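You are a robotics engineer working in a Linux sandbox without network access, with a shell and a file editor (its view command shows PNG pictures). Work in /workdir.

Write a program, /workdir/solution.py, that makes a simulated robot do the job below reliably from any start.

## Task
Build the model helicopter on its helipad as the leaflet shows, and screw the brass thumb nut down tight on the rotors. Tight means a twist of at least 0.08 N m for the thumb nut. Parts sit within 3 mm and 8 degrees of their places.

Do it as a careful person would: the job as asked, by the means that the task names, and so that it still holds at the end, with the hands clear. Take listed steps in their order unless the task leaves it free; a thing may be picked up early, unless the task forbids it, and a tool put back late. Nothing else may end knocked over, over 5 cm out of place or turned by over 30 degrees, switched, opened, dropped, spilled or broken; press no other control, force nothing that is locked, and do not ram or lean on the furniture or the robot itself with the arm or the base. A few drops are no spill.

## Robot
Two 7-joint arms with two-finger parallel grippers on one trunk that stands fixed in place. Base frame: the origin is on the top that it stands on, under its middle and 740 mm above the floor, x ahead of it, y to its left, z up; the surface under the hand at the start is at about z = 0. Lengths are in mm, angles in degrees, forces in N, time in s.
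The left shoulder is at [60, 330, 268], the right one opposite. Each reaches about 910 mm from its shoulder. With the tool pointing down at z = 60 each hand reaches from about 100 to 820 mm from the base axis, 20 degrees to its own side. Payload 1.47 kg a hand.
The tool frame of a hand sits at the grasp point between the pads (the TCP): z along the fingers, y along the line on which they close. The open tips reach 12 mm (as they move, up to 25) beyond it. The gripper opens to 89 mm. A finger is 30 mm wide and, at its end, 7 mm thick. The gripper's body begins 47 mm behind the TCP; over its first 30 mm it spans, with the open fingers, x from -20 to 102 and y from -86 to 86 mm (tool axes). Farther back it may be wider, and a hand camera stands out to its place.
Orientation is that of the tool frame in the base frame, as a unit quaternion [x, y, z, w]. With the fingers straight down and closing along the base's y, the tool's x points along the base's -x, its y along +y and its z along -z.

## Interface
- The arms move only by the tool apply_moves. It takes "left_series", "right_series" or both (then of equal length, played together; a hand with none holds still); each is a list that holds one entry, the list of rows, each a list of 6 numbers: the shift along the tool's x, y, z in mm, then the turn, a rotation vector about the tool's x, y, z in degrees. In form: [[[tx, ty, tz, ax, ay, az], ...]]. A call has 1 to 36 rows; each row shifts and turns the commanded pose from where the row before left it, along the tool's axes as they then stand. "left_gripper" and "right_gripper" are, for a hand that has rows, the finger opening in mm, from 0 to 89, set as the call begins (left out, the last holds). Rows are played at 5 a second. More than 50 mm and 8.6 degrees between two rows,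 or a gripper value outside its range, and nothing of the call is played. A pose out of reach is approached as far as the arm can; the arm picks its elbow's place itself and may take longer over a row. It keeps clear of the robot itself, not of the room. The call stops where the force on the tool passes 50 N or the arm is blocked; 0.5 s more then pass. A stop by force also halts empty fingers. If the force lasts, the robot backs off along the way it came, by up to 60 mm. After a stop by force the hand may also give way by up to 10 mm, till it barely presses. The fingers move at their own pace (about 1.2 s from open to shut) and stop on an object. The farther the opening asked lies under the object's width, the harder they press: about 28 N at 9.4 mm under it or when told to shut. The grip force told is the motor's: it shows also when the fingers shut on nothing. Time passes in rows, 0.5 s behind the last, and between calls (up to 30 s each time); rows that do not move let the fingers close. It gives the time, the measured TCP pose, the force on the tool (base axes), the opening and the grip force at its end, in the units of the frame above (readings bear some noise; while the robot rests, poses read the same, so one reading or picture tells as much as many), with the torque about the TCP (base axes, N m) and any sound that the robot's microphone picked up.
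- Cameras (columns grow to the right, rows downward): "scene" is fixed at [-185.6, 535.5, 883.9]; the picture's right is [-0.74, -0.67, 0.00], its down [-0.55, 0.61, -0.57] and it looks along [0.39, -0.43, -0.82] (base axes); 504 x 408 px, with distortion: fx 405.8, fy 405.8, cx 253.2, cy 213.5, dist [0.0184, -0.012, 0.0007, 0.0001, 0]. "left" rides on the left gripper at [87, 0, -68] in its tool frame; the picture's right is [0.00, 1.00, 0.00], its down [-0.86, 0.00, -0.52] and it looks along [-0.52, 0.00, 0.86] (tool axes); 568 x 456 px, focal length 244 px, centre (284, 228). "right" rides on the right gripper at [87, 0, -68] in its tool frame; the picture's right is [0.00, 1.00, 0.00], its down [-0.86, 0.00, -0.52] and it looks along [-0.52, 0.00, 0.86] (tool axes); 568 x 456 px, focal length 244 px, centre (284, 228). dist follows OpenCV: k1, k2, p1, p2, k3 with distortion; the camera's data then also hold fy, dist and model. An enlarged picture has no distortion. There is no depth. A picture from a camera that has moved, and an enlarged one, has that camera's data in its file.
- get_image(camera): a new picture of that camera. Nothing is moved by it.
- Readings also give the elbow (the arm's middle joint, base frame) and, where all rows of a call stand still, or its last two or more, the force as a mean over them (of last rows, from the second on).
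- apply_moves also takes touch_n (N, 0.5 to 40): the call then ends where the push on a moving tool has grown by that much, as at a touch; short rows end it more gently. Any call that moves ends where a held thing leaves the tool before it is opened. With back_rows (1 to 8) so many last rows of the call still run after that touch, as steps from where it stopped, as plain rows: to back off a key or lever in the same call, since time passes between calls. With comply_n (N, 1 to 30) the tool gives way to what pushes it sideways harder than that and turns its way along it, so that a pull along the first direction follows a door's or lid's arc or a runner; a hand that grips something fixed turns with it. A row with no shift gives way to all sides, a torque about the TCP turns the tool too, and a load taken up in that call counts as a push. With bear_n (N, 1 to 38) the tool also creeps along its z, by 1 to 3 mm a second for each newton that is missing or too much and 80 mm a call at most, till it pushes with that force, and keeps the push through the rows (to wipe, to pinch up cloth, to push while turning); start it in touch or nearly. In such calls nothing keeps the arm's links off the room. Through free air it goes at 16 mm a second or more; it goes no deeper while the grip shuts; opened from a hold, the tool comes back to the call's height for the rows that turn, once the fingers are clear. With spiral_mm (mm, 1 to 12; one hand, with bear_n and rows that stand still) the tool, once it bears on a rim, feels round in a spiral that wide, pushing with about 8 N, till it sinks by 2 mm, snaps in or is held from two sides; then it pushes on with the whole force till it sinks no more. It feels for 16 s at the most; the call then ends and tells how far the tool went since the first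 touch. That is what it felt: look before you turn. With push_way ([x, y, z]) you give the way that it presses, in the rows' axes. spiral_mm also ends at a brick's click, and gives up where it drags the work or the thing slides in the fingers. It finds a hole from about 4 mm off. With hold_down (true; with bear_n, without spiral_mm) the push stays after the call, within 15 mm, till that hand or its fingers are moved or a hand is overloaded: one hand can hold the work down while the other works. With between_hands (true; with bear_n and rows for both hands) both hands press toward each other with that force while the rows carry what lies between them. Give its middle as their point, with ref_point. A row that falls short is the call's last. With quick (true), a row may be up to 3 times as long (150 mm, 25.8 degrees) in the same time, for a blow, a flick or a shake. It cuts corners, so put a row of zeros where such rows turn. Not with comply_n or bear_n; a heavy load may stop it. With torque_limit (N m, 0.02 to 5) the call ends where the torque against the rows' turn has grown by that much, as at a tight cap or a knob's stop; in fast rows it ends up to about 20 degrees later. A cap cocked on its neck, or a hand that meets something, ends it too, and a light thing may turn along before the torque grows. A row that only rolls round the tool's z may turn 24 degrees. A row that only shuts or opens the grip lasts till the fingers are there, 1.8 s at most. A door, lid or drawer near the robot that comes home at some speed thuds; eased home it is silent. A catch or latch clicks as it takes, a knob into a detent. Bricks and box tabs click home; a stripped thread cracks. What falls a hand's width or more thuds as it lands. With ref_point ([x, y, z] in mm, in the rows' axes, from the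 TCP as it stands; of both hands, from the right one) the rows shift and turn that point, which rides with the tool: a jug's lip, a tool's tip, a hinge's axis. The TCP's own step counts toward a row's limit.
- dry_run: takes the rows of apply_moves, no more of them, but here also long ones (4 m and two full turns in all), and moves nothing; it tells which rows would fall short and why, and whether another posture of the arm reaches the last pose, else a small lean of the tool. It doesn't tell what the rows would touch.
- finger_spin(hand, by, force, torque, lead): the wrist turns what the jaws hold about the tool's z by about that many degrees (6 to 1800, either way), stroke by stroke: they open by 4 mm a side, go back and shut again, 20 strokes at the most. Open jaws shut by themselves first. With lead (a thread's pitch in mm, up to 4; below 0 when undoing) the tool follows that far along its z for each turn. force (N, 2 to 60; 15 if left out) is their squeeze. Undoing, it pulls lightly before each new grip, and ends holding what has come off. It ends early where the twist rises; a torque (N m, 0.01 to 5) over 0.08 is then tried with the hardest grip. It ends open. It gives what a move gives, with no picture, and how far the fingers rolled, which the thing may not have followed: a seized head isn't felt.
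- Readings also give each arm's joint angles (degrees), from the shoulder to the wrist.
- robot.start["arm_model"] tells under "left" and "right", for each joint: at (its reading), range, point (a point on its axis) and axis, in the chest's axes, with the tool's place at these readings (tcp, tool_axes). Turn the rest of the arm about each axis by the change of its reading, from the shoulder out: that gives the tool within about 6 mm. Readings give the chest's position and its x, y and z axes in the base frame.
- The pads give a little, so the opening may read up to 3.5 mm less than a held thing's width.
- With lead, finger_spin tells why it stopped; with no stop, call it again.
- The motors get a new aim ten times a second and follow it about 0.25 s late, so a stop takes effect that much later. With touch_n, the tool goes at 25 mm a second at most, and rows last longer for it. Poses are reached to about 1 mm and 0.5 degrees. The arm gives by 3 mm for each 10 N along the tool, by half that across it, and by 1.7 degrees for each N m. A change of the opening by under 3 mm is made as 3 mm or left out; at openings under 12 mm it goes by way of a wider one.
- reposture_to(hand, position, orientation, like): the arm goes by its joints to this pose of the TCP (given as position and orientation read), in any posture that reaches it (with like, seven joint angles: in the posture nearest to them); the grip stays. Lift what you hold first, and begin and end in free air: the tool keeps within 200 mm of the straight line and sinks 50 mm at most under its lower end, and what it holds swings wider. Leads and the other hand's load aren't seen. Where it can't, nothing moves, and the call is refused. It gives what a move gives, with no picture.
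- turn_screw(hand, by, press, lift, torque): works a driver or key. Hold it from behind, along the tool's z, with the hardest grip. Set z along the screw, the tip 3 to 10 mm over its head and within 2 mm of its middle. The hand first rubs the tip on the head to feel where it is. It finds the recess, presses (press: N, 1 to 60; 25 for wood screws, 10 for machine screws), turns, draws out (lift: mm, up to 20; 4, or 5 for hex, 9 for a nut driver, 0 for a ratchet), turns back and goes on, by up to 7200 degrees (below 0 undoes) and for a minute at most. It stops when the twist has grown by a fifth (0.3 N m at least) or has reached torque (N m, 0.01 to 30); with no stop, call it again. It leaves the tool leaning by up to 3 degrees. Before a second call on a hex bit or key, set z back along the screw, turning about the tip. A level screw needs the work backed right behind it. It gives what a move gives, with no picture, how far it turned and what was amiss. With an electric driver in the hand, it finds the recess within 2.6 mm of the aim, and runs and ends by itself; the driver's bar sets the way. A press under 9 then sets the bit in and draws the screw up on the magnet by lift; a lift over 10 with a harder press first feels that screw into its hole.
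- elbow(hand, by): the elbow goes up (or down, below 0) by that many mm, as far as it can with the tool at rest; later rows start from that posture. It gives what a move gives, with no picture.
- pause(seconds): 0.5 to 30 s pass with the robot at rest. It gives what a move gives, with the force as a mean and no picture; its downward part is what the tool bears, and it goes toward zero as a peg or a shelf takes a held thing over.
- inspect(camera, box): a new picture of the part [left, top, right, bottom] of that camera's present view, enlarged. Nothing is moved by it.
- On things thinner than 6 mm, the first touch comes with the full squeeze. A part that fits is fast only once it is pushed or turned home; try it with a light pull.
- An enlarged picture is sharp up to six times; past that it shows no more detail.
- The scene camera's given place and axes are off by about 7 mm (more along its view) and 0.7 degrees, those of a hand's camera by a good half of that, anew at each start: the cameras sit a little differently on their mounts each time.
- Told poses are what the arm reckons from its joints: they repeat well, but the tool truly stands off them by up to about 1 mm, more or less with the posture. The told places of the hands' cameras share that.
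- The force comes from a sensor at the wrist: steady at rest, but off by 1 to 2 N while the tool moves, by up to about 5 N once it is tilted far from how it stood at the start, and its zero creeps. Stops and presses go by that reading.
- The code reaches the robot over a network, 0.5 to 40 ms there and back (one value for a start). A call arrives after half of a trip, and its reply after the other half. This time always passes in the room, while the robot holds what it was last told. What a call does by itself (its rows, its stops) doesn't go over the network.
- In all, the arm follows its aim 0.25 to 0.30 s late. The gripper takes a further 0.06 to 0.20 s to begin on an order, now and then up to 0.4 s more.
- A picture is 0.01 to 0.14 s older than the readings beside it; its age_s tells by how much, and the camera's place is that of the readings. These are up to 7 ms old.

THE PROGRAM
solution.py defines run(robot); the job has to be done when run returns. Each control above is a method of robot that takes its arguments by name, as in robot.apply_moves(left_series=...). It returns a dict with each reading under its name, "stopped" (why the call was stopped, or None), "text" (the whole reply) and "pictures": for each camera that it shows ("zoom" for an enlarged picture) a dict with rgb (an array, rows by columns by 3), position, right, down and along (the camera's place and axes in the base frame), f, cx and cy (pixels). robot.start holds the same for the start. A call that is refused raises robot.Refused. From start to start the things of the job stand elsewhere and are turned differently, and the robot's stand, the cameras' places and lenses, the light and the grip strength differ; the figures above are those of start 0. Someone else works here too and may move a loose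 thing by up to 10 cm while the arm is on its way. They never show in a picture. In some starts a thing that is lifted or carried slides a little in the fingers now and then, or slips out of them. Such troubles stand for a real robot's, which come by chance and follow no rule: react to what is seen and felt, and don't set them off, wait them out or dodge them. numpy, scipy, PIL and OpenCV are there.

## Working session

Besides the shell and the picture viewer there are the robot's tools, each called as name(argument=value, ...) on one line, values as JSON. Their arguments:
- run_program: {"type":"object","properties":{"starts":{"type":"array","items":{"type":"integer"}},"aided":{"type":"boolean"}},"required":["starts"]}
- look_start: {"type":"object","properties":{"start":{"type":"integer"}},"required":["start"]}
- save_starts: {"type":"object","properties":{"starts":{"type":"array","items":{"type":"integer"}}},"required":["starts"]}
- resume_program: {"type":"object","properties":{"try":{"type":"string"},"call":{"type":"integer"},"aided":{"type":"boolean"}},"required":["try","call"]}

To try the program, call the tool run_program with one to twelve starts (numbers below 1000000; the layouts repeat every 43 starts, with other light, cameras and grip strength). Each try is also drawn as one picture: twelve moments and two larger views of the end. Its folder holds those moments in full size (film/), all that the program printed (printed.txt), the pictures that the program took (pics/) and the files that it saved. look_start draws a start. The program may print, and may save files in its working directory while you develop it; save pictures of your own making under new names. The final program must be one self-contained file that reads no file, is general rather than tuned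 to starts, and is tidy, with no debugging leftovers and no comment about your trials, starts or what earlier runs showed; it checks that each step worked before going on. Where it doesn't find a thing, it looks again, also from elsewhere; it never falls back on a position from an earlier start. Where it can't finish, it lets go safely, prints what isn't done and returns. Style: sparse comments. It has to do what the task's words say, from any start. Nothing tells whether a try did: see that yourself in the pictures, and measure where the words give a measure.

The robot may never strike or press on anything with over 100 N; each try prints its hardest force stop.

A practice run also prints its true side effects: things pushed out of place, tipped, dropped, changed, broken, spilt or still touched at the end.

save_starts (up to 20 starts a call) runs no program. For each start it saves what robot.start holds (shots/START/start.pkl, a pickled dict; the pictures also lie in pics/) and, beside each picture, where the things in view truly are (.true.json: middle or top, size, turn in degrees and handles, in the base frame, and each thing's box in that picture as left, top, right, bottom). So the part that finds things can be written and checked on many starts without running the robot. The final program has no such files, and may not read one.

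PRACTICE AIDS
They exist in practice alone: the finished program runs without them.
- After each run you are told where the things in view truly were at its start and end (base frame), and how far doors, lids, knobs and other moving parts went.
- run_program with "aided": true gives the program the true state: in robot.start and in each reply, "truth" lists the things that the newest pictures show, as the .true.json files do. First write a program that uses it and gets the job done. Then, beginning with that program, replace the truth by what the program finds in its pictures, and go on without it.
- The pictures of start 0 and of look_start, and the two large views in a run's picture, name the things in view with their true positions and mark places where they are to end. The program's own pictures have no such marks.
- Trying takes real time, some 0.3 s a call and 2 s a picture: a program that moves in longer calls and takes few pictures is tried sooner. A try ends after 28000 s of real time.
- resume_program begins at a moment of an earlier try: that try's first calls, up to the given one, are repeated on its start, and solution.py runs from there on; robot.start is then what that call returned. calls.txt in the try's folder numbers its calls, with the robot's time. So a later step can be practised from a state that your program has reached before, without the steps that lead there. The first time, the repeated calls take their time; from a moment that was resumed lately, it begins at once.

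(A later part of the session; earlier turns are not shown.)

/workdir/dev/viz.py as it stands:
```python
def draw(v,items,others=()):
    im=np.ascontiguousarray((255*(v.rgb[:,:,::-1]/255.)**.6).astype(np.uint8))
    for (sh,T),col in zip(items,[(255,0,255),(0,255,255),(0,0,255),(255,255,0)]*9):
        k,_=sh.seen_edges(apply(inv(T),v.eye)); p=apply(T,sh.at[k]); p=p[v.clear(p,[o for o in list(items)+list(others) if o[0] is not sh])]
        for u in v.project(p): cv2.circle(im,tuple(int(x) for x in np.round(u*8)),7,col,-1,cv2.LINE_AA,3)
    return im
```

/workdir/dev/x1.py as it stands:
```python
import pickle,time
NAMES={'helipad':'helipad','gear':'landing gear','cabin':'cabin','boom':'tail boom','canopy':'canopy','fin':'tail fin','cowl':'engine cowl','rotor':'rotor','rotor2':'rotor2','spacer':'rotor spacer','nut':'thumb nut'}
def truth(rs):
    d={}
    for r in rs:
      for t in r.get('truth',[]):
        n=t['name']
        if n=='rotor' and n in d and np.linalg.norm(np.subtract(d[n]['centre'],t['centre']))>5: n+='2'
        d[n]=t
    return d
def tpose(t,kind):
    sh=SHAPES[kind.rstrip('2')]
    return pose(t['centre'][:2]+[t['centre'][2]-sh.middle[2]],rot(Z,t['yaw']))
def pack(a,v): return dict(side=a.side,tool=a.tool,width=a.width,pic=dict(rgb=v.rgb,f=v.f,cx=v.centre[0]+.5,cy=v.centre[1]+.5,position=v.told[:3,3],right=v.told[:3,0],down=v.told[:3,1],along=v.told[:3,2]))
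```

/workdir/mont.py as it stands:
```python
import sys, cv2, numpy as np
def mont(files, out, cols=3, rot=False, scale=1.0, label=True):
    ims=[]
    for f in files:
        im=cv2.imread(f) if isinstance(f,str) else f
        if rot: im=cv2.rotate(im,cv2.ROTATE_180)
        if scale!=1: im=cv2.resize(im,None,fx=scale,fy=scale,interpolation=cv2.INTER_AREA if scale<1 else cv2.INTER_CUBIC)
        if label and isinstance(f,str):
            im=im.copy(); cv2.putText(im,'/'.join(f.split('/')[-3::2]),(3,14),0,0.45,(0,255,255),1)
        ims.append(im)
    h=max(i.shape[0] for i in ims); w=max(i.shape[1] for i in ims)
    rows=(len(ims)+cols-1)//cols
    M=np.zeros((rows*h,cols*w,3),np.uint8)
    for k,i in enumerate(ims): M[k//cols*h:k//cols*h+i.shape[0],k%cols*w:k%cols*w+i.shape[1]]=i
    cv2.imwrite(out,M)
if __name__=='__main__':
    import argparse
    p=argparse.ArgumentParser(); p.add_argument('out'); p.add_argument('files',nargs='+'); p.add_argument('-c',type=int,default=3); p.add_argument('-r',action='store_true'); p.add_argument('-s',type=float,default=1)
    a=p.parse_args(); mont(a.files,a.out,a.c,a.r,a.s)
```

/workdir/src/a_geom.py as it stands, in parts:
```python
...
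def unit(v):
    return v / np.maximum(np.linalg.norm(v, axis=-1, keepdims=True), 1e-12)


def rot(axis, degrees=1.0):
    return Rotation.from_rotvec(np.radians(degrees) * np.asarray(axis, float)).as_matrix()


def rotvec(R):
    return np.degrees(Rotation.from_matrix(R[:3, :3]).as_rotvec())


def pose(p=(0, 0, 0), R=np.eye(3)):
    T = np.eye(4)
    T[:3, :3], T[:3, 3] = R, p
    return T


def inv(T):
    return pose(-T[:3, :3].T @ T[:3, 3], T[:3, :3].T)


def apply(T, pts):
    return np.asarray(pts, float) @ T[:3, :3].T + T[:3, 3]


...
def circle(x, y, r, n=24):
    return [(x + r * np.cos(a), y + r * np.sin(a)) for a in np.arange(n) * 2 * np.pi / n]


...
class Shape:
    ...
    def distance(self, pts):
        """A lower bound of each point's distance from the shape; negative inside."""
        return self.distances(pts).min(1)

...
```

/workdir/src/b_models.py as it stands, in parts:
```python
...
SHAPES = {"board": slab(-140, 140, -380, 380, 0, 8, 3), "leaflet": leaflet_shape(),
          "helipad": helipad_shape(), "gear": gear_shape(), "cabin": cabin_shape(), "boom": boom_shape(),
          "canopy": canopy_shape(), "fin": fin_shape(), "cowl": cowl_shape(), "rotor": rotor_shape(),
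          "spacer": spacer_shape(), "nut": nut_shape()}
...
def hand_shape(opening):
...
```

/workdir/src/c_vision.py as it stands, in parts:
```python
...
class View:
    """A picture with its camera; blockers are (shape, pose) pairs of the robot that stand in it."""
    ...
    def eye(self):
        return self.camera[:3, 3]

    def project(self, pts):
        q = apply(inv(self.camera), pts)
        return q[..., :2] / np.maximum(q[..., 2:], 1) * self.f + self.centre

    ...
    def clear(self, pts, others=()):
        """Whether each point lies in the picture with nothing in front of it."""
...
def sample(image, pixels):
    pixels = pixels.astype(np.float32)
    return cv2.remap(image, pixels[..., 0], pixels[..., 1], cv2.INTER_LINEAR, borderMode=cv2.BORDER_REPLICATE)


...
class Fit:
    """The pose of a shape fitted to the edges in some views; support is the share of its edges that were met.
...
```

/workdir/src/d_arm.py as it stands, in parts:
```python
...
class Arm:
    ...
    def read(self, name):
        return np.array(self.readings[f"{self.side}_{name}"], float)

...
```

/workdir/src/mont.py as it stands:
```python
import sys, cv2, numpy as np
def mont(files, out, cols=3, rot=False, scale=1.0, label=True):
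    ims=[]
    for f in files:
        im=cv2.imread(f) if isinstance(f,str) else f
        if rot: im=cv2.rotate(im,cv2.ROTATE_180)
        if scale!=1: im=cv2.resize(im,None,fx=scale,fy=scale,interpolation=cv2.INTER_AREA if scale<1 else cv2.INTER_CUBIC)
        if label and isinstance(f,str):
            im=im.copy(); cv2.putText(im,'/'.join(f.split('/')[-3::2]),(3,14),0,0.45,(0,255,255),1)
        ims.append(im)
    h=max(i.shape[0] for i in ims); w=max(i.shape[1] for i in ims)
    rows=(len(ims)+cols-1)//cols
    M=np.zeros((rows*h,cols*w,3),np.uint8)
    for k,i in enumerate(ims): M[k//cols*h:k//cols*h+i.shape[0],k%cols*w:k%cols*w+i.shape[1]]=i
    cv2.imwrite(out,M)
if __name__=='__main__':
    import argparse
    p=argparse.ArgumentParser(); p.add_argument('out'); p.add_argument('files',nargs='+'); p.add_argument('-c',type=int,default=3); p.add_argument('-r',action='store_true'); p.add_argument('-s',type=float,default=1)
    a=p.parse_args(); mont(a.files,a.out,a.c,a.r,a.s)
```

```bash
cd /workdir && cat > dev/data.py <<'EOF'
import sys,pickle,glob,time,os
sys.path[:0]=['/workdir/src','/workdir/dev']
from e_room import *
from mont import mont
exec(open('/workdir/dev/viz.py').read()); exec(open('/workdir/dev/x1.py').read())
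LOGS={n:(f'/workdir/runs/023_start{n}' if n in (5,10) else f'/workdir/runs/024_start{n}') for n in range(12)}
def load(n): return pickle.load(open(LOGS[n]+'/log.pkl','rb'))
def mk(p,mount=np.eye(4)): return View(p['pic'],mount,[(hand_shape(round(p['width'])),p['tool'])])
def bgr(v,g=.7): return np.ascontiguousarray((255*(v.rgb[:,:,::-1]/255.)**g).astype(np.uint8))
EOF
cat > tmp/a.py <<'EOF'
import sys; sys.path.insert(0,'/workdir/dev')
from data import *
for n in (0,5):
    L=load(n)
    mont([bgr(mk(p),1) for p in L['pano']],f'tmp/pano{n}.png',1)
    print(L['truth'].keys())
print(L['truth'])
EOF
python3 tmp/a.py
```

```text
dict_keys(['helipad', 'landing gear', 'cabin', 'canopy', 'tail boom', 'tail fin', 'engine cowl', 'rotor', 'rotor2', 'rotor spacer', 'thumb nut', 'helicopter leaflet', 'helicopter project board'])
dict_keys(['helipad', 'landing gear', 'cabin', 'canopy', 'tail boom', 'tail fin', 'engine cowl', 'rotor', 'rotor2', 'rotor spacer', 'thumb nut', 'helicopter leaflet', 'helicopter project board'])
{'helipad': {'name': 'helipad', 'centre': [267.0, 18.0, 37.0], 'size': [270.0, 110.0, 57.0], 'yaw': -90.0, 'tilt': 0, 'foot_top_z': [8.0, 65.0]}, 'landing gear': {'name': 'landing gear', 'centre': [216.0, 285.0, 16.0], 'size': [84.0, 56.0, 15.0], 'yaw': -76.0, 'tilt': 0, 'foot_top_z': [8.0, 23.0]}, 'cabin': {'name': 'cabin', 'centre': [316.0, 320.0, 63.0], 'size': [130.0, 44.0, 110.0], 'yaw': -90.0, 'tilt': 0, 'foot_top_z': [8.0, 118.0]}, 'canopy': {'name': 'canopy', 'centre': [246.0, -257.0, 21.0], 'size': [34.0, 42.0, 25.0], 'yaw': 164.0, 'tilt': 0, 'foot_top_z': [8.0, 33.0]}, 'tail boom': {'name': 'tail boom', 'centre': [419.0, 356.0, 20.0], 'size': [132.0, 48.0, 24.0], 'yaw': 177.0, 'tilt': 0, 'foot_top_z': [8.0, 32.0]}, 'tail fin': {'name': 'tail fin', 'centre':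 [295.0, -398.0, 6.0], 'size': [34.0, 14.0, 33.0], 'yaw': 173.0, 'tilt': 101, 'foot_top_z': [-4.0, 16.0]}, 'engine cowl': {'name': 'engine cowl', 'centre': [454.0, -22.0, 16.0], 'size': [52.0, 34.0, 16.0], 'yaw': 124.0, 'tilt': 0, 'foot_top_z': [8.0, 24.0]}, 'rotor': {'name': 'rotor', 'centre': [381.0, 63.0, 15.0], 'size': [208.0, 22.0, 14.0], 'yaw': -84.0, 'tilt': 0, 'foot_top_z': [8.0, 22.0]}, 'rotor2': {'name': 'rotor', 'centre': [389.0, -199.0, 15.0], 'size': [208.0, 22.0, 14.0], 'yaw': -100.0, 'tilt': 0, 'foot_top_z': [8.0, 22.0]}, 'rotor spacer': {'name': 'rotor spacer', 'centre': [178.0, -16.0, 7.0], 'size': [16.0, 16.0, 12.0], 'yaw': -79.0, 'tilt': 90, 'foot_top_z': [-3.0, 18.0]}, 'thumb nut': {'name': 'thumb nut', 'centre': [481.0, -259.0, 10.0], 'size': [26.0, 26.0, 13.0], 'yaw': 55.0, 'tilt': 43, 'foot_top_z': [-7.0, 28.0]}, 'helicopter leaflet': {'name': 'helicopter leaflet', 'centre': [600.0, 0.0, 133.0], 'size': [420.0, 193.0, 265.0], 'yaw': -91.0, 'tilt': 0, 'foot_top_z': [0.0, 265.0]}, 'helicopter project board': {'name': 'helicopter project board', 'centre': [335.0, 18.0, 6.0], 'size': [760.0, 280.0, 11.0], 'yaw': -90.0, 'tilt': 0, 'foot_top_z': [0.0, 11.0]}}
```

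View /workdir/tmp/pano5.png

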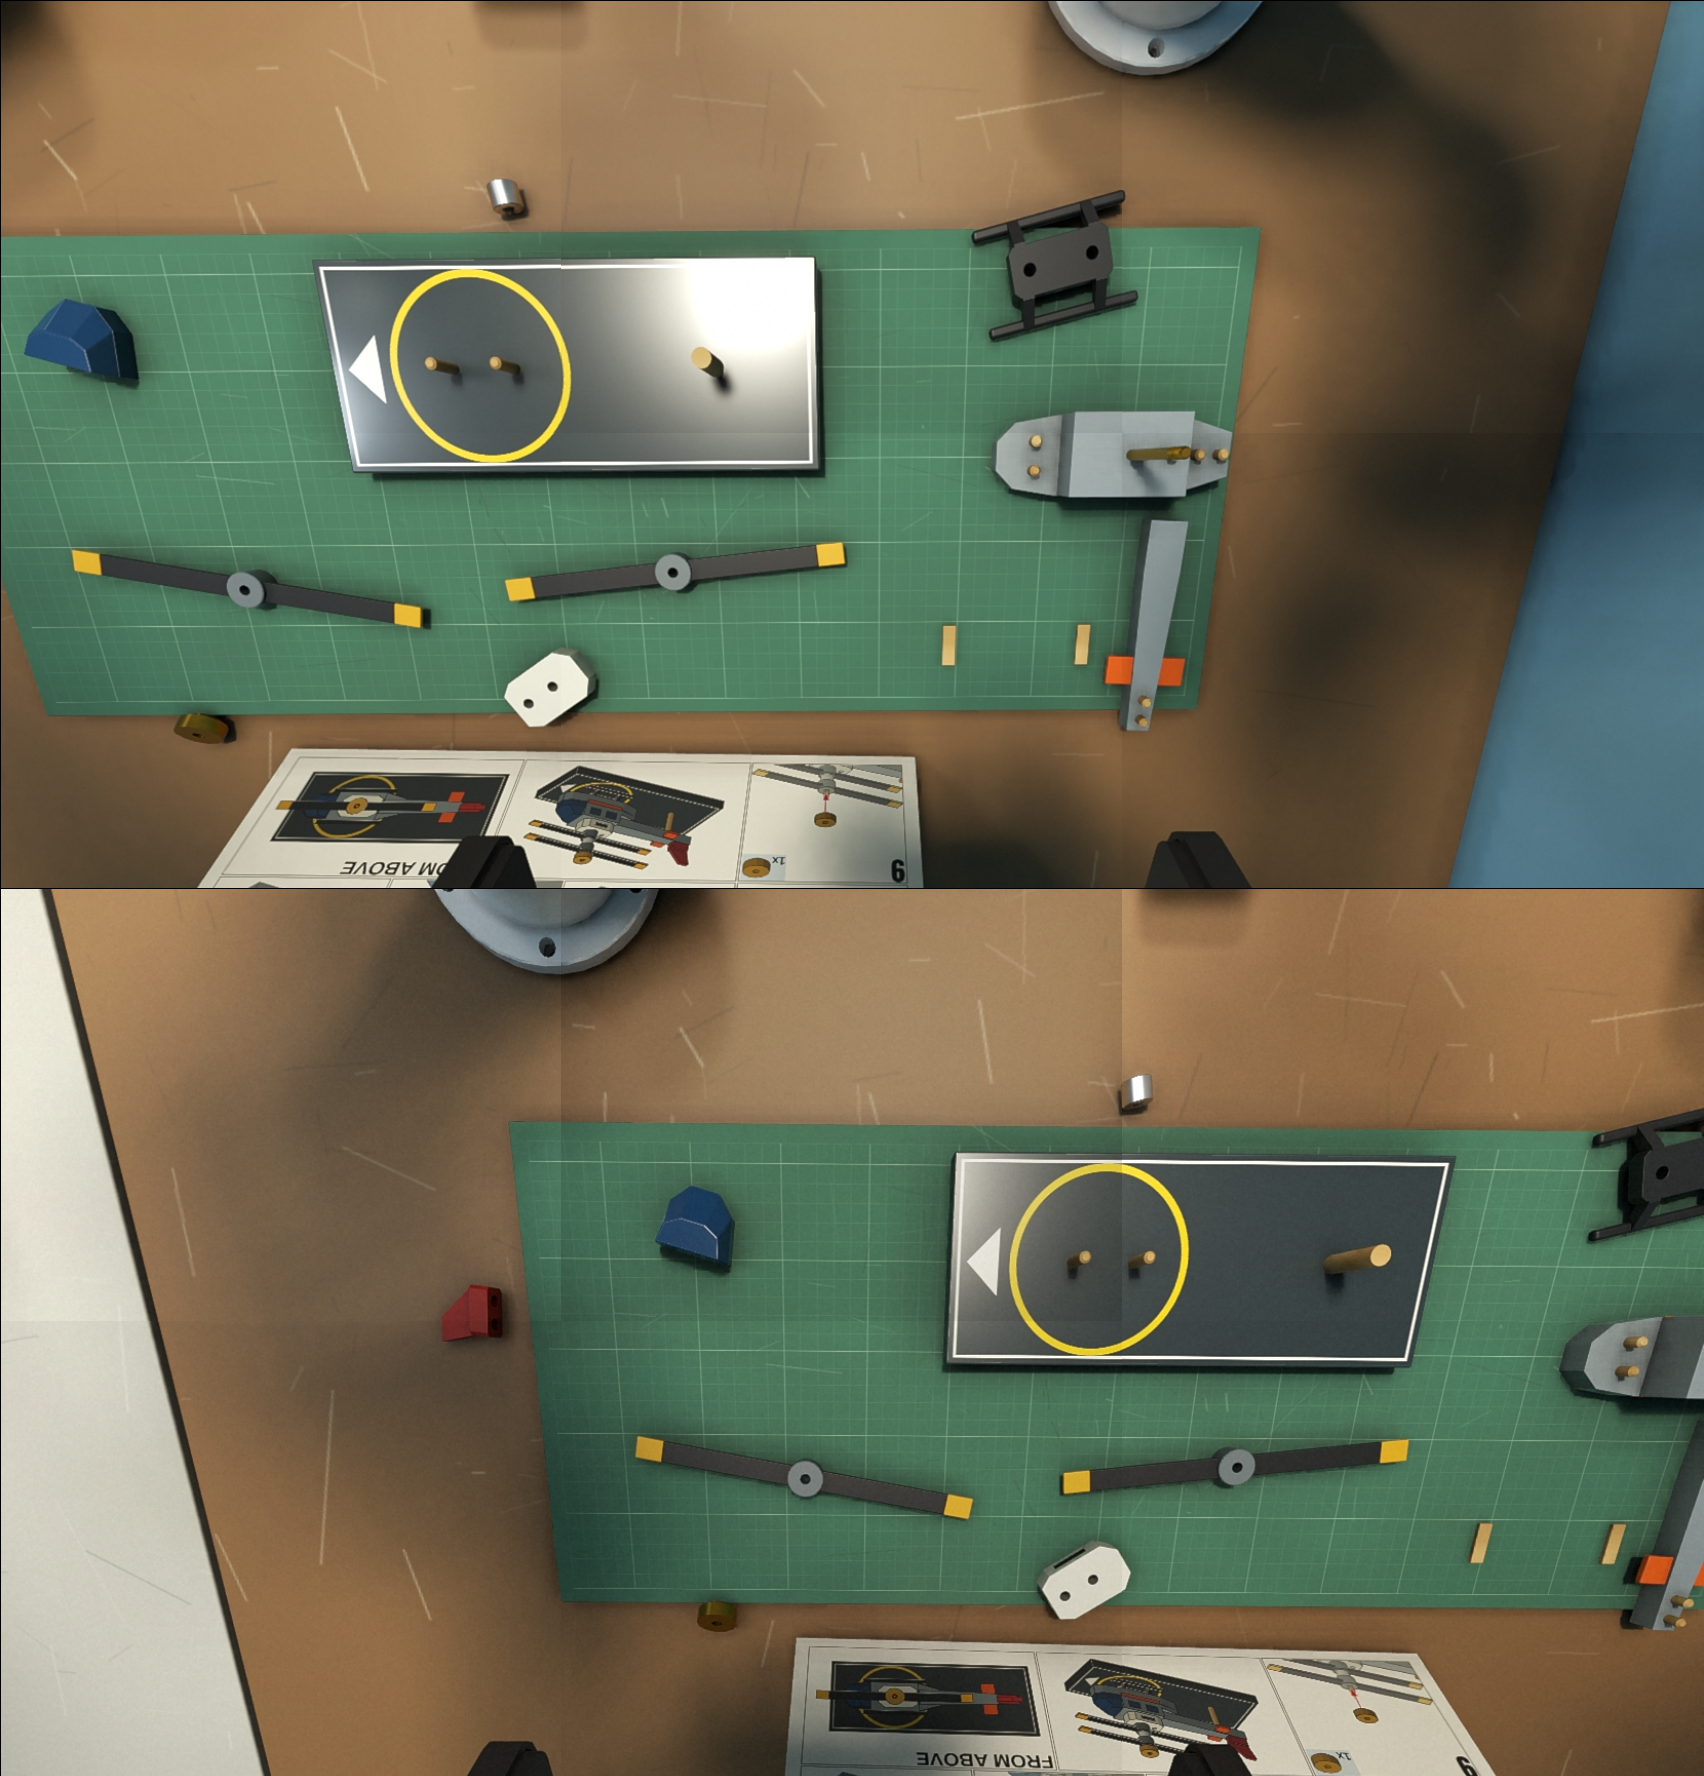

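```bash
cd /workdir && cat > tmp/a.py <<'EOF'
import sys; sys.path.insert(0,'/workdir/dev')
from data import *
for k,ns in enumerate(((0,1,2,3),(4,6,7,8),(9,10,11))):
    ims=[]
    for n in ns:
        L=load(n)
        for p in L['pano'][::-1]:
            im=bgr(mk(p),1); cv2.putText(im,str(n),(20,60),0,2,(0,255,255),3); ims.append(im)
    mont(ims,f'tmp/panos{k}.png',2,scale=.56)
EOF
python3 tmp/a.py
```

```text
(no output)
```

View /workdir/tmp/panos0.png

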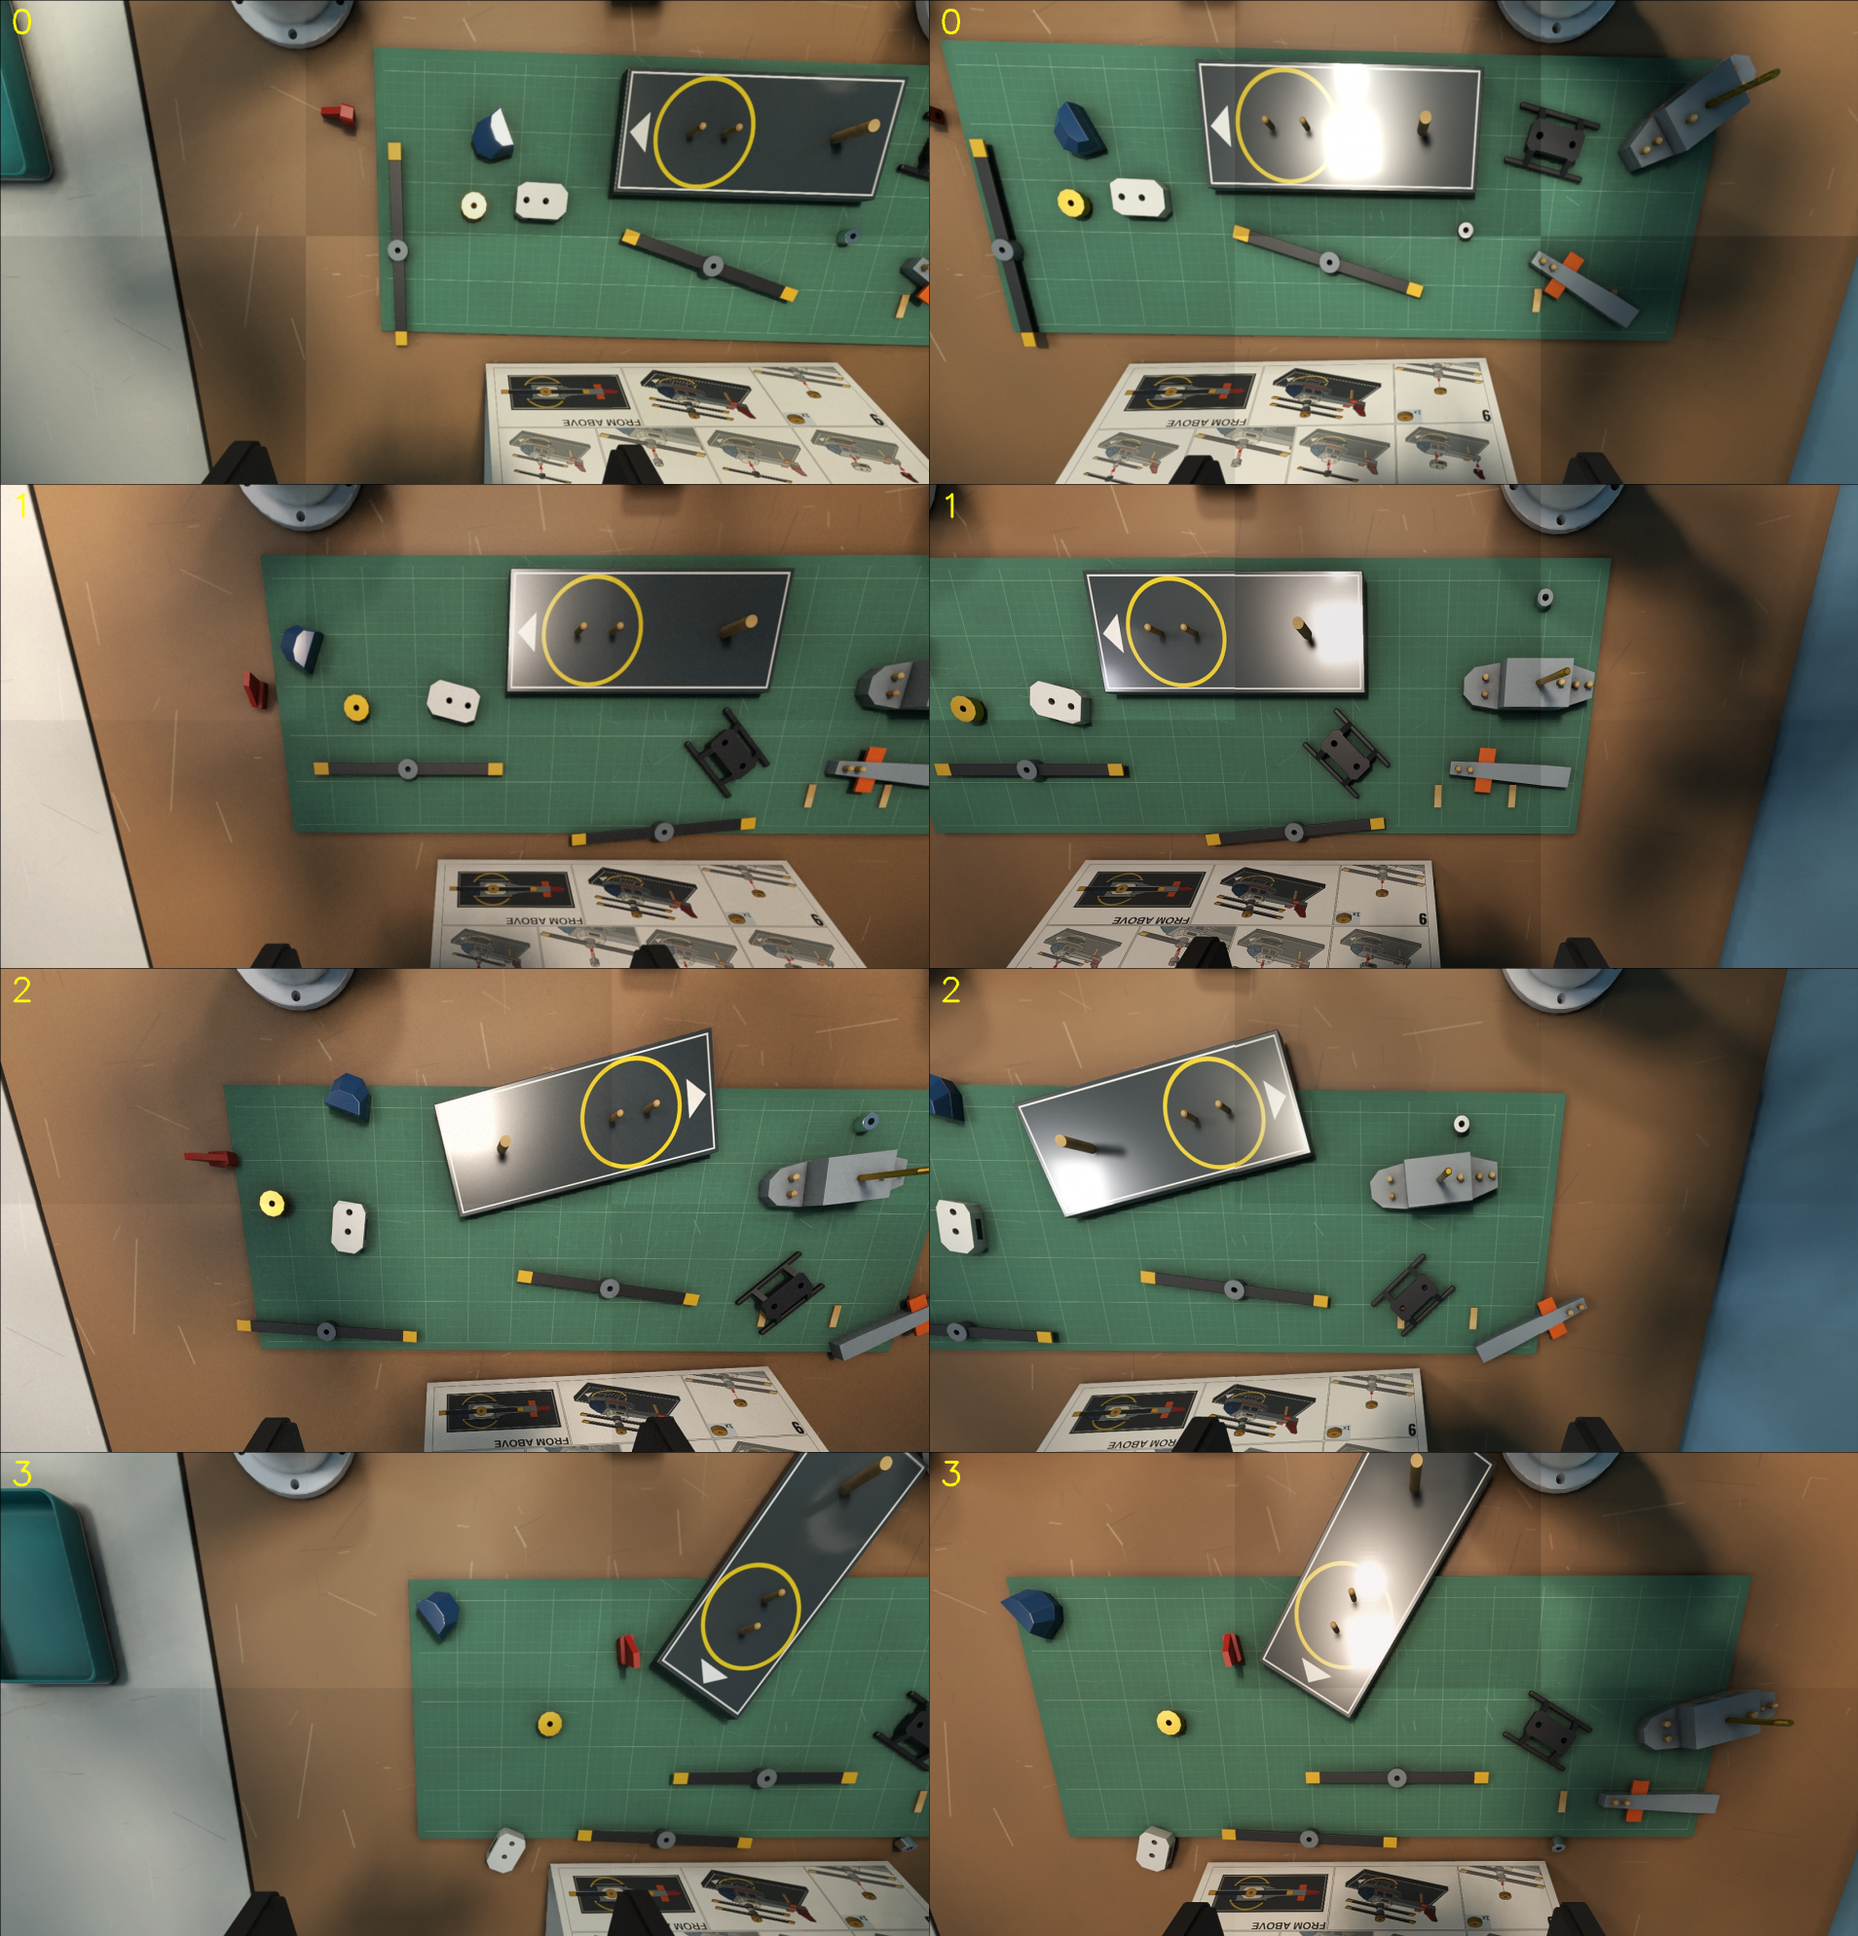

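View /workdir/tmp/panos1.png

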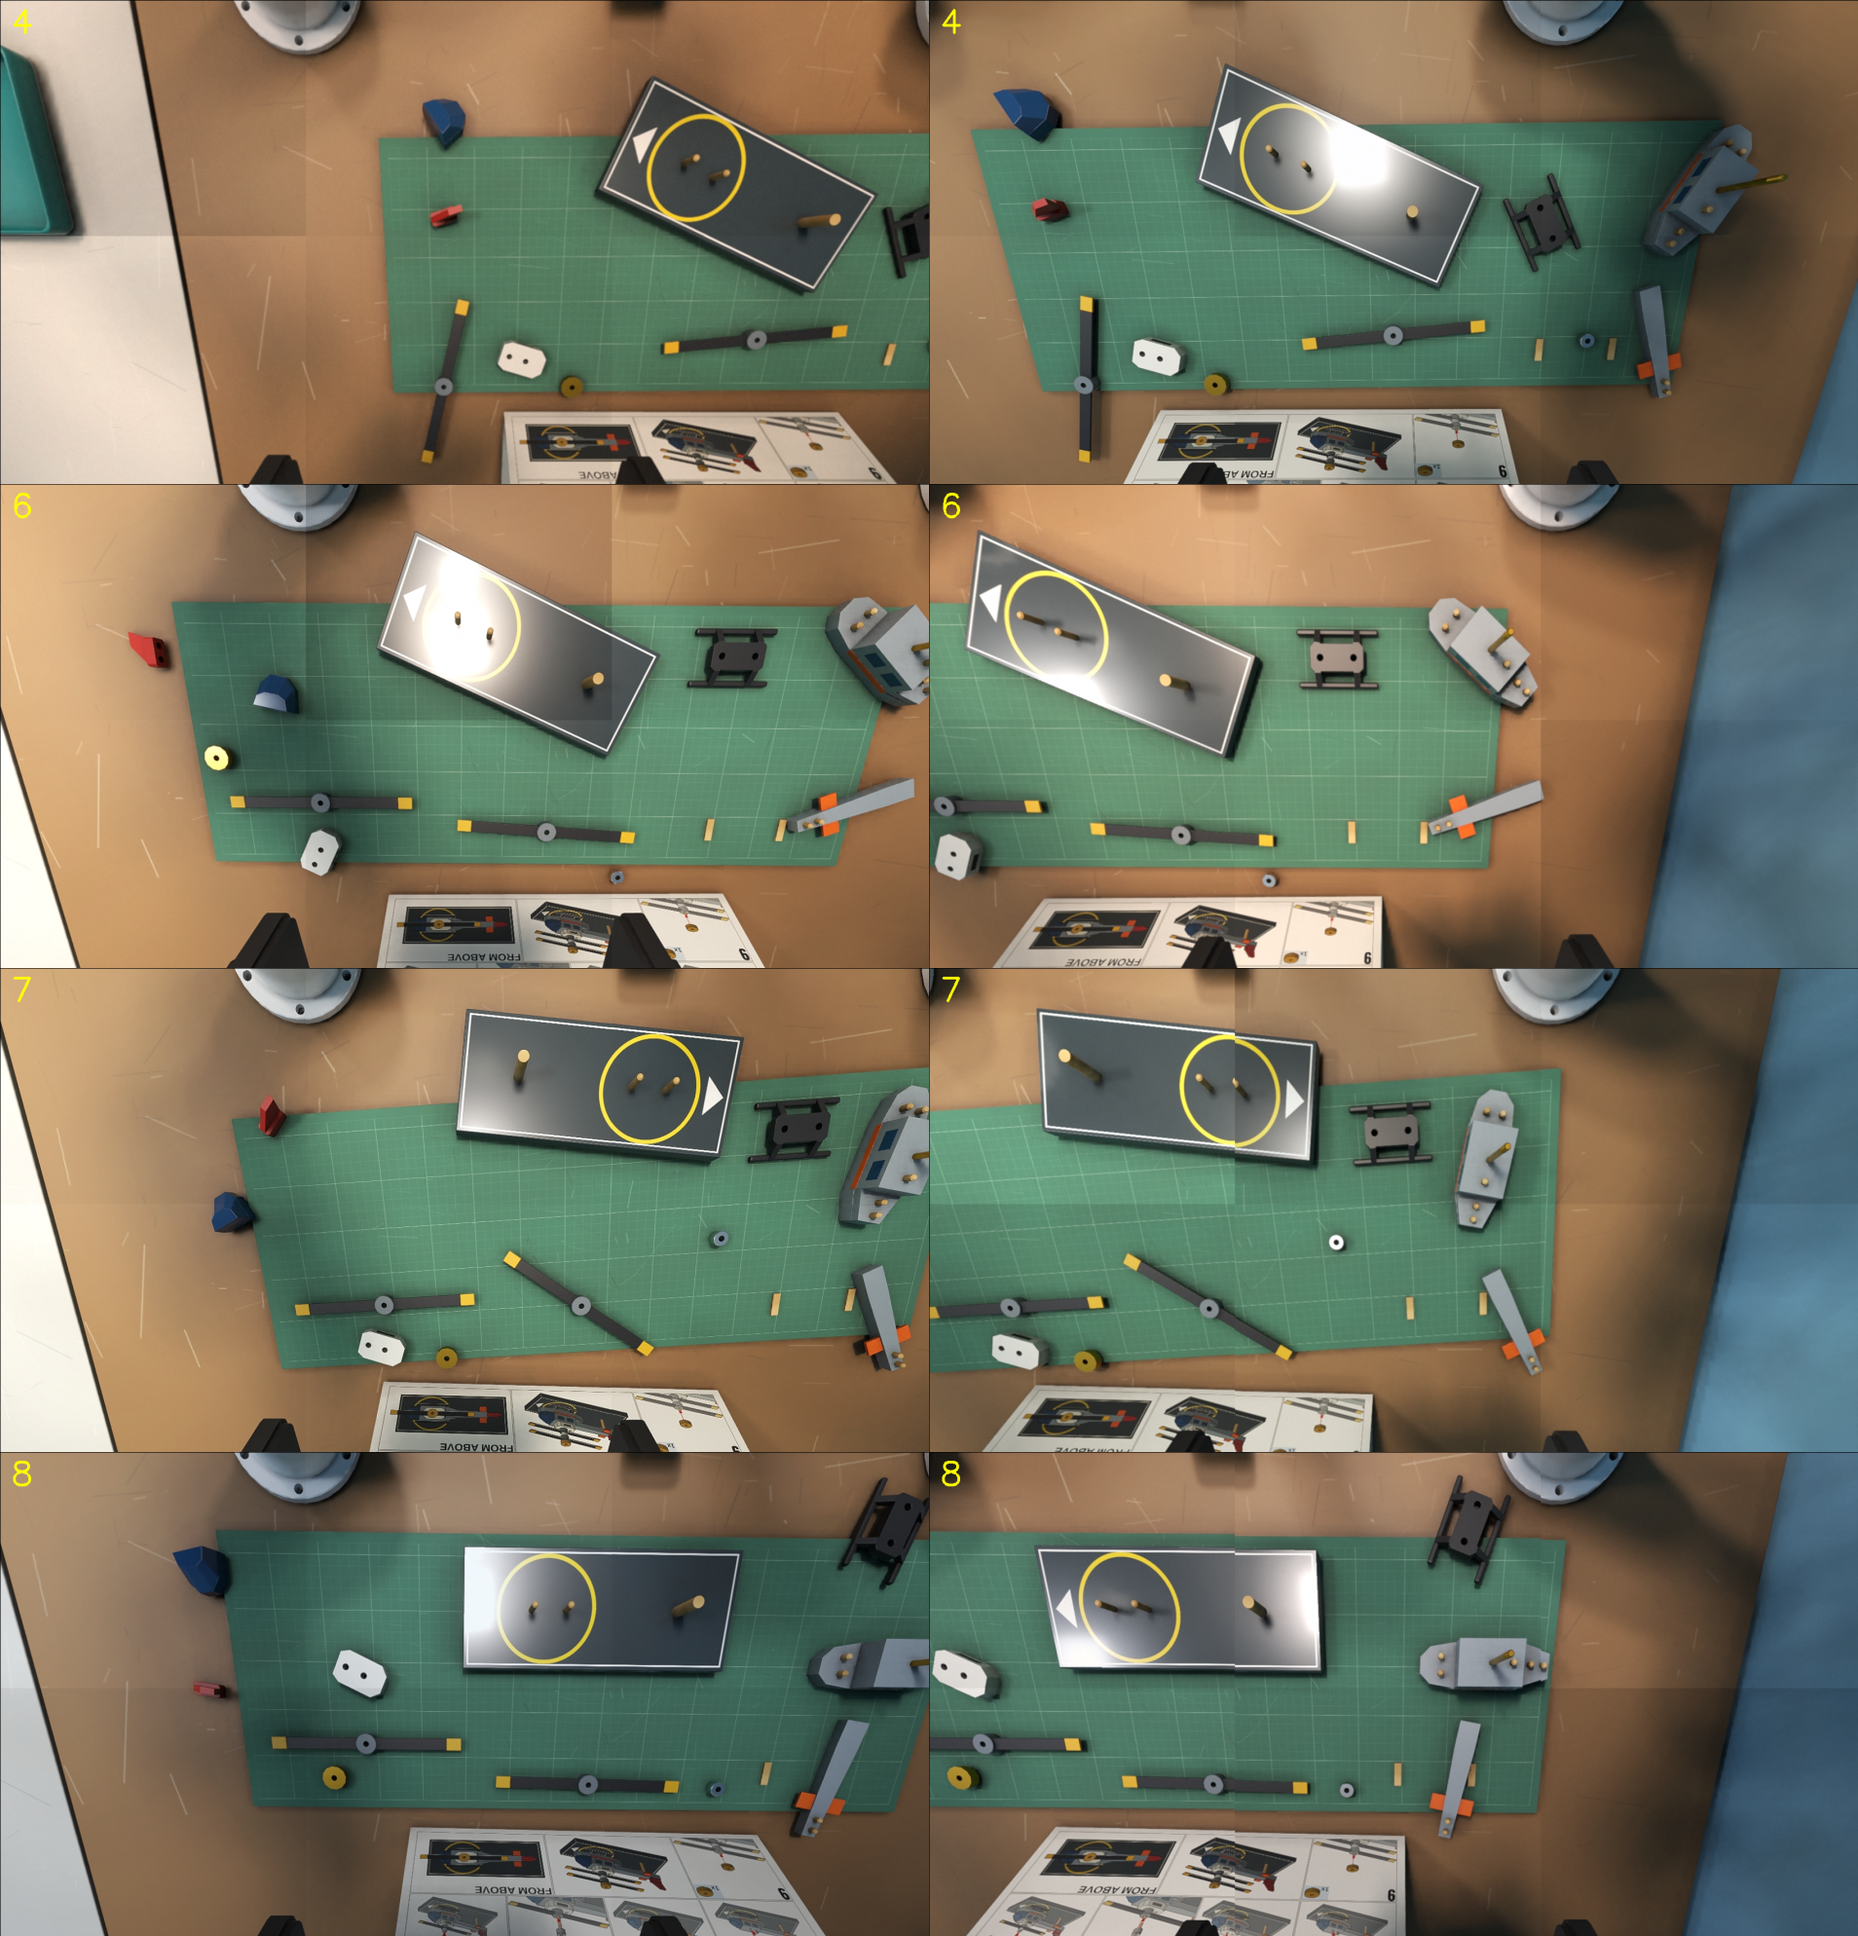

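```bash
cd /workdir && cat > tmp/cal.py <<'EOF'
import sys; sys.path.insert(0,'/workdir/dev')
from data import *
np.set_printoptions(precision=2,suppress=True,linewidth=200)
out={}
for n in range(12):
    L=load(n); g=tpose(L['truth']['helipad'],'helipad'); res={}
    for side in ('left','right'):
        vs=[mk(p) for p in L['cal'] if p['side']==side]
        t=time.time()
        f=Fit(SHAPES['helipad'],g,vs,(12,8,5,3),play=3)
        f=Fit(SHAPES['helipad'],f.pose,vs,(6,4,3,2,1.5,1,1),calibrate=True)
        res[side]=f
        print(n,side,len(vs),'sup %.2f'%f.support,np.array(f.supports),'pad',f.pose[:3,3],rotvec(f.pose@inv(g)),'mount',f.mount[:3,3],rotvec(f.mount),'off %.2f'%np.abs(f.offsets).max(),'%.1fs'%(time.time()-t))
    out[n]={s:(f.mount,f.pose) for s,f in res.items()}
pickle.dump(out,open('tmp/cal.pkl','wb'))
EOF
python3 tmp/cal.py
```

```text
0 left 4 sup 0.83 [0.81 0.82 0.86 0.83] pad [202.44 123.23   8.22] [-0.2  -0.27 -0.25] mount [-0.48  0.26  3.76] [-0.17  0.26  0.3 ] off 0.35 0.3s
0 right 4 sup 0.70 [0.81 0.79 0.4  0.8 ] pad [204.84 125.52   7.41] [-0.33 -0.77 -1.49] mount [6.33 3.75 1.44] [ 0.33 -0.31  0.66] off 0.66 0.3s
1 left 4 sup 0.87 [0.88 0.85 0.88 0.87] pad [215.99   4.61   7.31] [ 0.11 -0.18 -0.17] mount [ 0.3 -0.2 -1.3] [ 0.09 -0.07 -0.03] off 0.24 0.3s
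1 right 4 sup 0.81 [0.83 0.76 0.81 0.82] pad [216.57   5.47   7.96] [ 0.13 -0.35 -0.2 ] mount [-0.08 -1.67  0.88] [-0.06 -0.09 -0.09] off 0.19 0.3s
2 left 4 sup 0.87 [0.9  0.81 0.89 0.87] pad [232.19 -55.86   7.97] [-0.05 -0.24 -0.51] mount [-1.59  1.98  1.21] [ 0.13  0.35 -0.04] off 0.36 0.3s
2 right 4 sup 0.88 [0.92 0.82 0.91 0.88] pad [231.61 -56.36   8.33] [-0.08 -0.21 -0.53] mount [-0.76  1.32  0.97] [-0.21 -0.1   0.24] off 0.31 0.3s
3 left 4 sup 0.89 [0.87 0.9  0.9  0.88] pad [191.71 150.91   6.08] [ 0.22 -2.57  0.04] mount [ 3.44  0.77 -1.23] [-0.18 -0.24 -0.12] off 0.32 0.3s
3 right 4 sup 0.73 [0.87 0.44 0.77 0.85] pad [191.84 149.9    5.71] [ 0.36 -2.66  0.33] mount [ 4.57  2.39 -2.12] [-0.04 -0.17 -0.24] off 0.47 0.3s
4 left 4 sup 0.84 [0.8  0.81 0.9  0.87] pad [249.27 116.02   7.49] [-0.09 -0.34  0.35] mount [-1.58 -1.81  2.84] [-0.21  0.24  0.04] off 0.32 0.3s
4 right 4 sup 0.73 [0.74 0.68 0.74 0.74] pad [249.08 113.84   7.08] [-0.33 -0.41  0.18] mount [ 2.12 -0.58 -3.84] [ 0.44  0.01 -0.32] off 0.50 0.3s
5 left 4 sup 0.82 [0.83 0.81 0.82 0.83] pad [267.15  17.33   8.51] [ 0.09 -0.3   0.12] mount [ 1.63 -0.07  1.37] [-0.29  0.07  0.17] off 0.37 0.3s
5 right 4 sup 0.85 [0.86 0.83 0.86 0.85] pad [267.8   17.99   8.52] [ 0.12 -0.39 -0.36] mount [-0.81 -2.46  1.61] [ 0.09 -0.09 -0.12] off 0.28 0.3s
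6 left 4 sup 0.75 [0.72 0.73 0.78 0.77] pad [ 235.07 -113.63    8.26] [ 0.07 -0.39 -0.5 ] mount [-0.19  1.77 -1.48] [0.18 0.05 0.37] off 0.20 0.3s
6 right 4 sup 0.70 [0.81 0.8  0.38 0.83] pad [ 236.83 -114.11    5.59] [ 0.05 -0.34 -0.77] mount [ 3.62  3.23 -4.11] [-0.21 -0.27  0.26] off 1.49 0.3s
7 left 4 sup 0.78 [0.84 0.72 0.8  0.77] pad [186.   -37.9    6.55] [-0.07 -6.26 -0.04] mount [ 3.51 -0.72 -1.12] [ 0.59 -0.07  0.32] off 0.16 0.3s
7 right 4 sup 0.87 [0.9  0.83 0.88 0.85] pad [185.04 -38.08   4.96] [ 0.16 -6.05  0.09] mount [ 3.68 -1.06 -3.79] [-0.03 -0.32 -0.05] off 0.16 0.3s
8 left 4 sup 0.80 [0.8  0.76 0.82 0.82] pad [221.92 -36.94   7.33] [ 0.11 -0.38  0.25] mount [ 2.14 -2.37  0.84] [ 0.37 -0.15  0.15] off 0.33 0.3s
8 right 4 sup 0.84 [0.84 0.81 0.85 0.85] pad [221.78 -38.12   8.4 ] [-0.03 -0.27  0.39] mount [-1.98 -1.12  0.62] [ 0.47 -0.02  0.03] off 0.37 0.3s
9 left 4 sup 0.81 [0.81 0.79 0.83 0.83] pad [257.07 -50.61   9.47] [ 0.03 -0.13 -0.41] mount [-1.37  1.26  5.75] [-0.46  0.06  0.15] off 0.36 0.3s
9 right 4 sup 0.48 [0.74 0.28 0.47 0.42] pad [256.28 -48.56   6.88] [ 0.03 -0.29  0.12] mount [ 1.54 -2.78 -5.22] [-0.25  0.28 -0.06] off 0.79 0.3s
10 left 4 sup 0.75 [0.73 0.75 0.8  0.73] pad [165.19  -8.27   8.26] [-0.25 -0.56 -0.54] mount [1.42 2.94 5.19] [0.5  0.05 0.  ] off 0.27 0.3s
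10 right 4 sup 0.77 [0.78 0.77 0.76 0.76] pad [165.5   -8.97   7.89] [-0.36 -0.43 -0.44] mount [-0.89 -0.02 -3.27] [-0.09  0.08  0.19] off 0.21 0.3s
11 left 4 sup 0.57 [0.27 0.81 0.38 0.85] pad [268.84 -44.42  13.28] [0.21 0.14 1.46] mount [0.67 1.63 0.74] [-0.43  0.33 -1.62] off 1.42 0.3s
11 right 4 sup 0.73 [0.73 0.71 0.72 0.76] pad [267.7  -44.99   7.98] [-0.12 -0.45 -0.09] mount [ 0.77 -2.1  -1.95] [ 0.38 -0.38  0.01] off 0.22 0.2s
```

```bash
cd /workdir && cat > tmp/col.py <<'EOF'
import sys; sys.path.insert(0,'/workdir/dev')
from data import *
np.set_printoptions(precision=2,suppress=True,linewidth=200)
cal=pickle.load(open('tmp/cal.pkl','rb'))
rng=np.random.default_rng(0)
def skin(sh,n):
    tri=[(f[0],f[i],f[i+1],nn,s.colour) for s in sh.solids for f,nn in zip(s.faces,s.normals) for i in range(1,len(f)-1)]
    a,b,c,nn,col=(np.array(x) for x in zip(*tri))
    ar=np.linalg.norm(np.cross(b-a,c-a),axis=1); k=rng.choice(len(a),n,p=ar/ar.sum()); w=rng.dirichlet((1,1,1),n)
    p=a[k]*w[:,:1]+b[k]*w[:,1:2]+c[k]*w[:,2:]; ok=sh.distance(p+.2*nn[k])>0
    return p[ok],nn[k][ok],col[k][ok]
D=[]
for n in range(12):
    L=load(n); Tr=L['truth']
    items={k:(SHAPES[k.rstrip('2')],tpose(Tr[m],k)) for k,m in NAMES.items() if m in Tr}
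    b=Tr['helicopter project board']; B=pose(b['centre'][:2]+[0],rot(Z,b['yaw']+90))
    for p in L['pano']:
        v=mk(p,cal[n][p['side']][0]); rec={}
        pts=apply(B,np.c_[rng.uniform(-135,135,900),rng.uniform(-375,375,900),np.full(900,8)])
        def free(pts):
            ok=v.clear(pts,items.values())
            for sh,T in items.values(): ok&=sh.distance(apply(inv(T),pts))>8
            return pts[ok]
        rec['board']=sample(v.image,v.project(free(pts))[None])[0]
        q=np.c_[rng.uniform(-200,150,3000),rng.uniform(-550,550,3000),np.zeros(3000)]; q=q[(np.abs(q[:,0])>146)|(np.abs(q[:,1])>386)]
        q=apply(B,q); q=q[np.hypot(q[:,0]-60,np.abs(q[:,1])-330)>100]
        rec['table']=sample(v.image,v.project(free(q))[None])[0]
        for k,(sh,T) in items.items():
            if Tr[NAMES[k]]['tilt']>10: continue
            f=Fit(sh,T,[v],(5,3,2,1.5),spread=(5,5,1,2,2,3))
            if f.support<.45: continue
            P,N,C=skin(sh,500); W=apply(f.pose,P+.3*N); ok=v.clear(W,items.values())&(np.sum(unit(v.eye-W)*(N@f.pose[:3,:3].T),1)>.25)
            for c in set(C):
                m=ok&(C==c)
                if m.sum()>3: rec[(k.rstrip('2'),c)]=np.vstack([rec.get((k.rstrip('2'),c),np.zeros((0,3))),sample(v.image,v.project(W[m])[None])[0]])
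        D.append(rec)
pickle.dump(D,open('tmp/col.pkl','wb'))
keys=sorted({k for r in D for k in r},key=str)
S=300; tiles=[]
for k in keys:
    im=np.full((S,2*S,3),255,np.uint8)
    for t in range(-2,3):
        cv2.line(im,(int(S/2+t*.5*S/3.2),0),(int(S/2+t*.5*S/3.2),S),(200,200,200) if t else (120,120,120)); cv2.line(im,(0,int(S/2+t*.5*S/3.2)),(S,int(S/2+t*.5*S/3.2)),(200,200,200) if t else (120,120,120))
    for t in range(0,5): cv2.line(im,(S,int(S-t*S/4.5)),(2*S,int(S-t*S/4.5)),(200,200,200))
    cv2.line(im,(S+S//2,0),(S+S//2,S),(120,120,120))
    for r in D:
        if k not in r: continue
        c=r[k][:150]; l=np.log(c+6)
        for ci,li in zip(c,l):
            col=tuple(int(x) for x in ci[::-1]*.9); a=li[0]-li[1]; b=li[2]-li[1]
            cv2.circle(im,(int(S/2+a*S/3.2),int(S/2-b*S/3.2)),1,col,-1)
            cv2.circle(im,(int(S+S/2+a*S/3.2),int(S-(li.mean()-1.5)*S/4.5)),1,col,-1)
    cv2.putText(im,str(k).replace('np.str_',''),(3,14),0,.5,(0,0,0)); cv2.rectangle(im,(0,0),(2*S-1,S-1),(0,0,0)); tiles.append(im)
mont(tiles,'tmp/col.png',3)
EOF
python3 tmp/col.py
```

```text
(no output)
```

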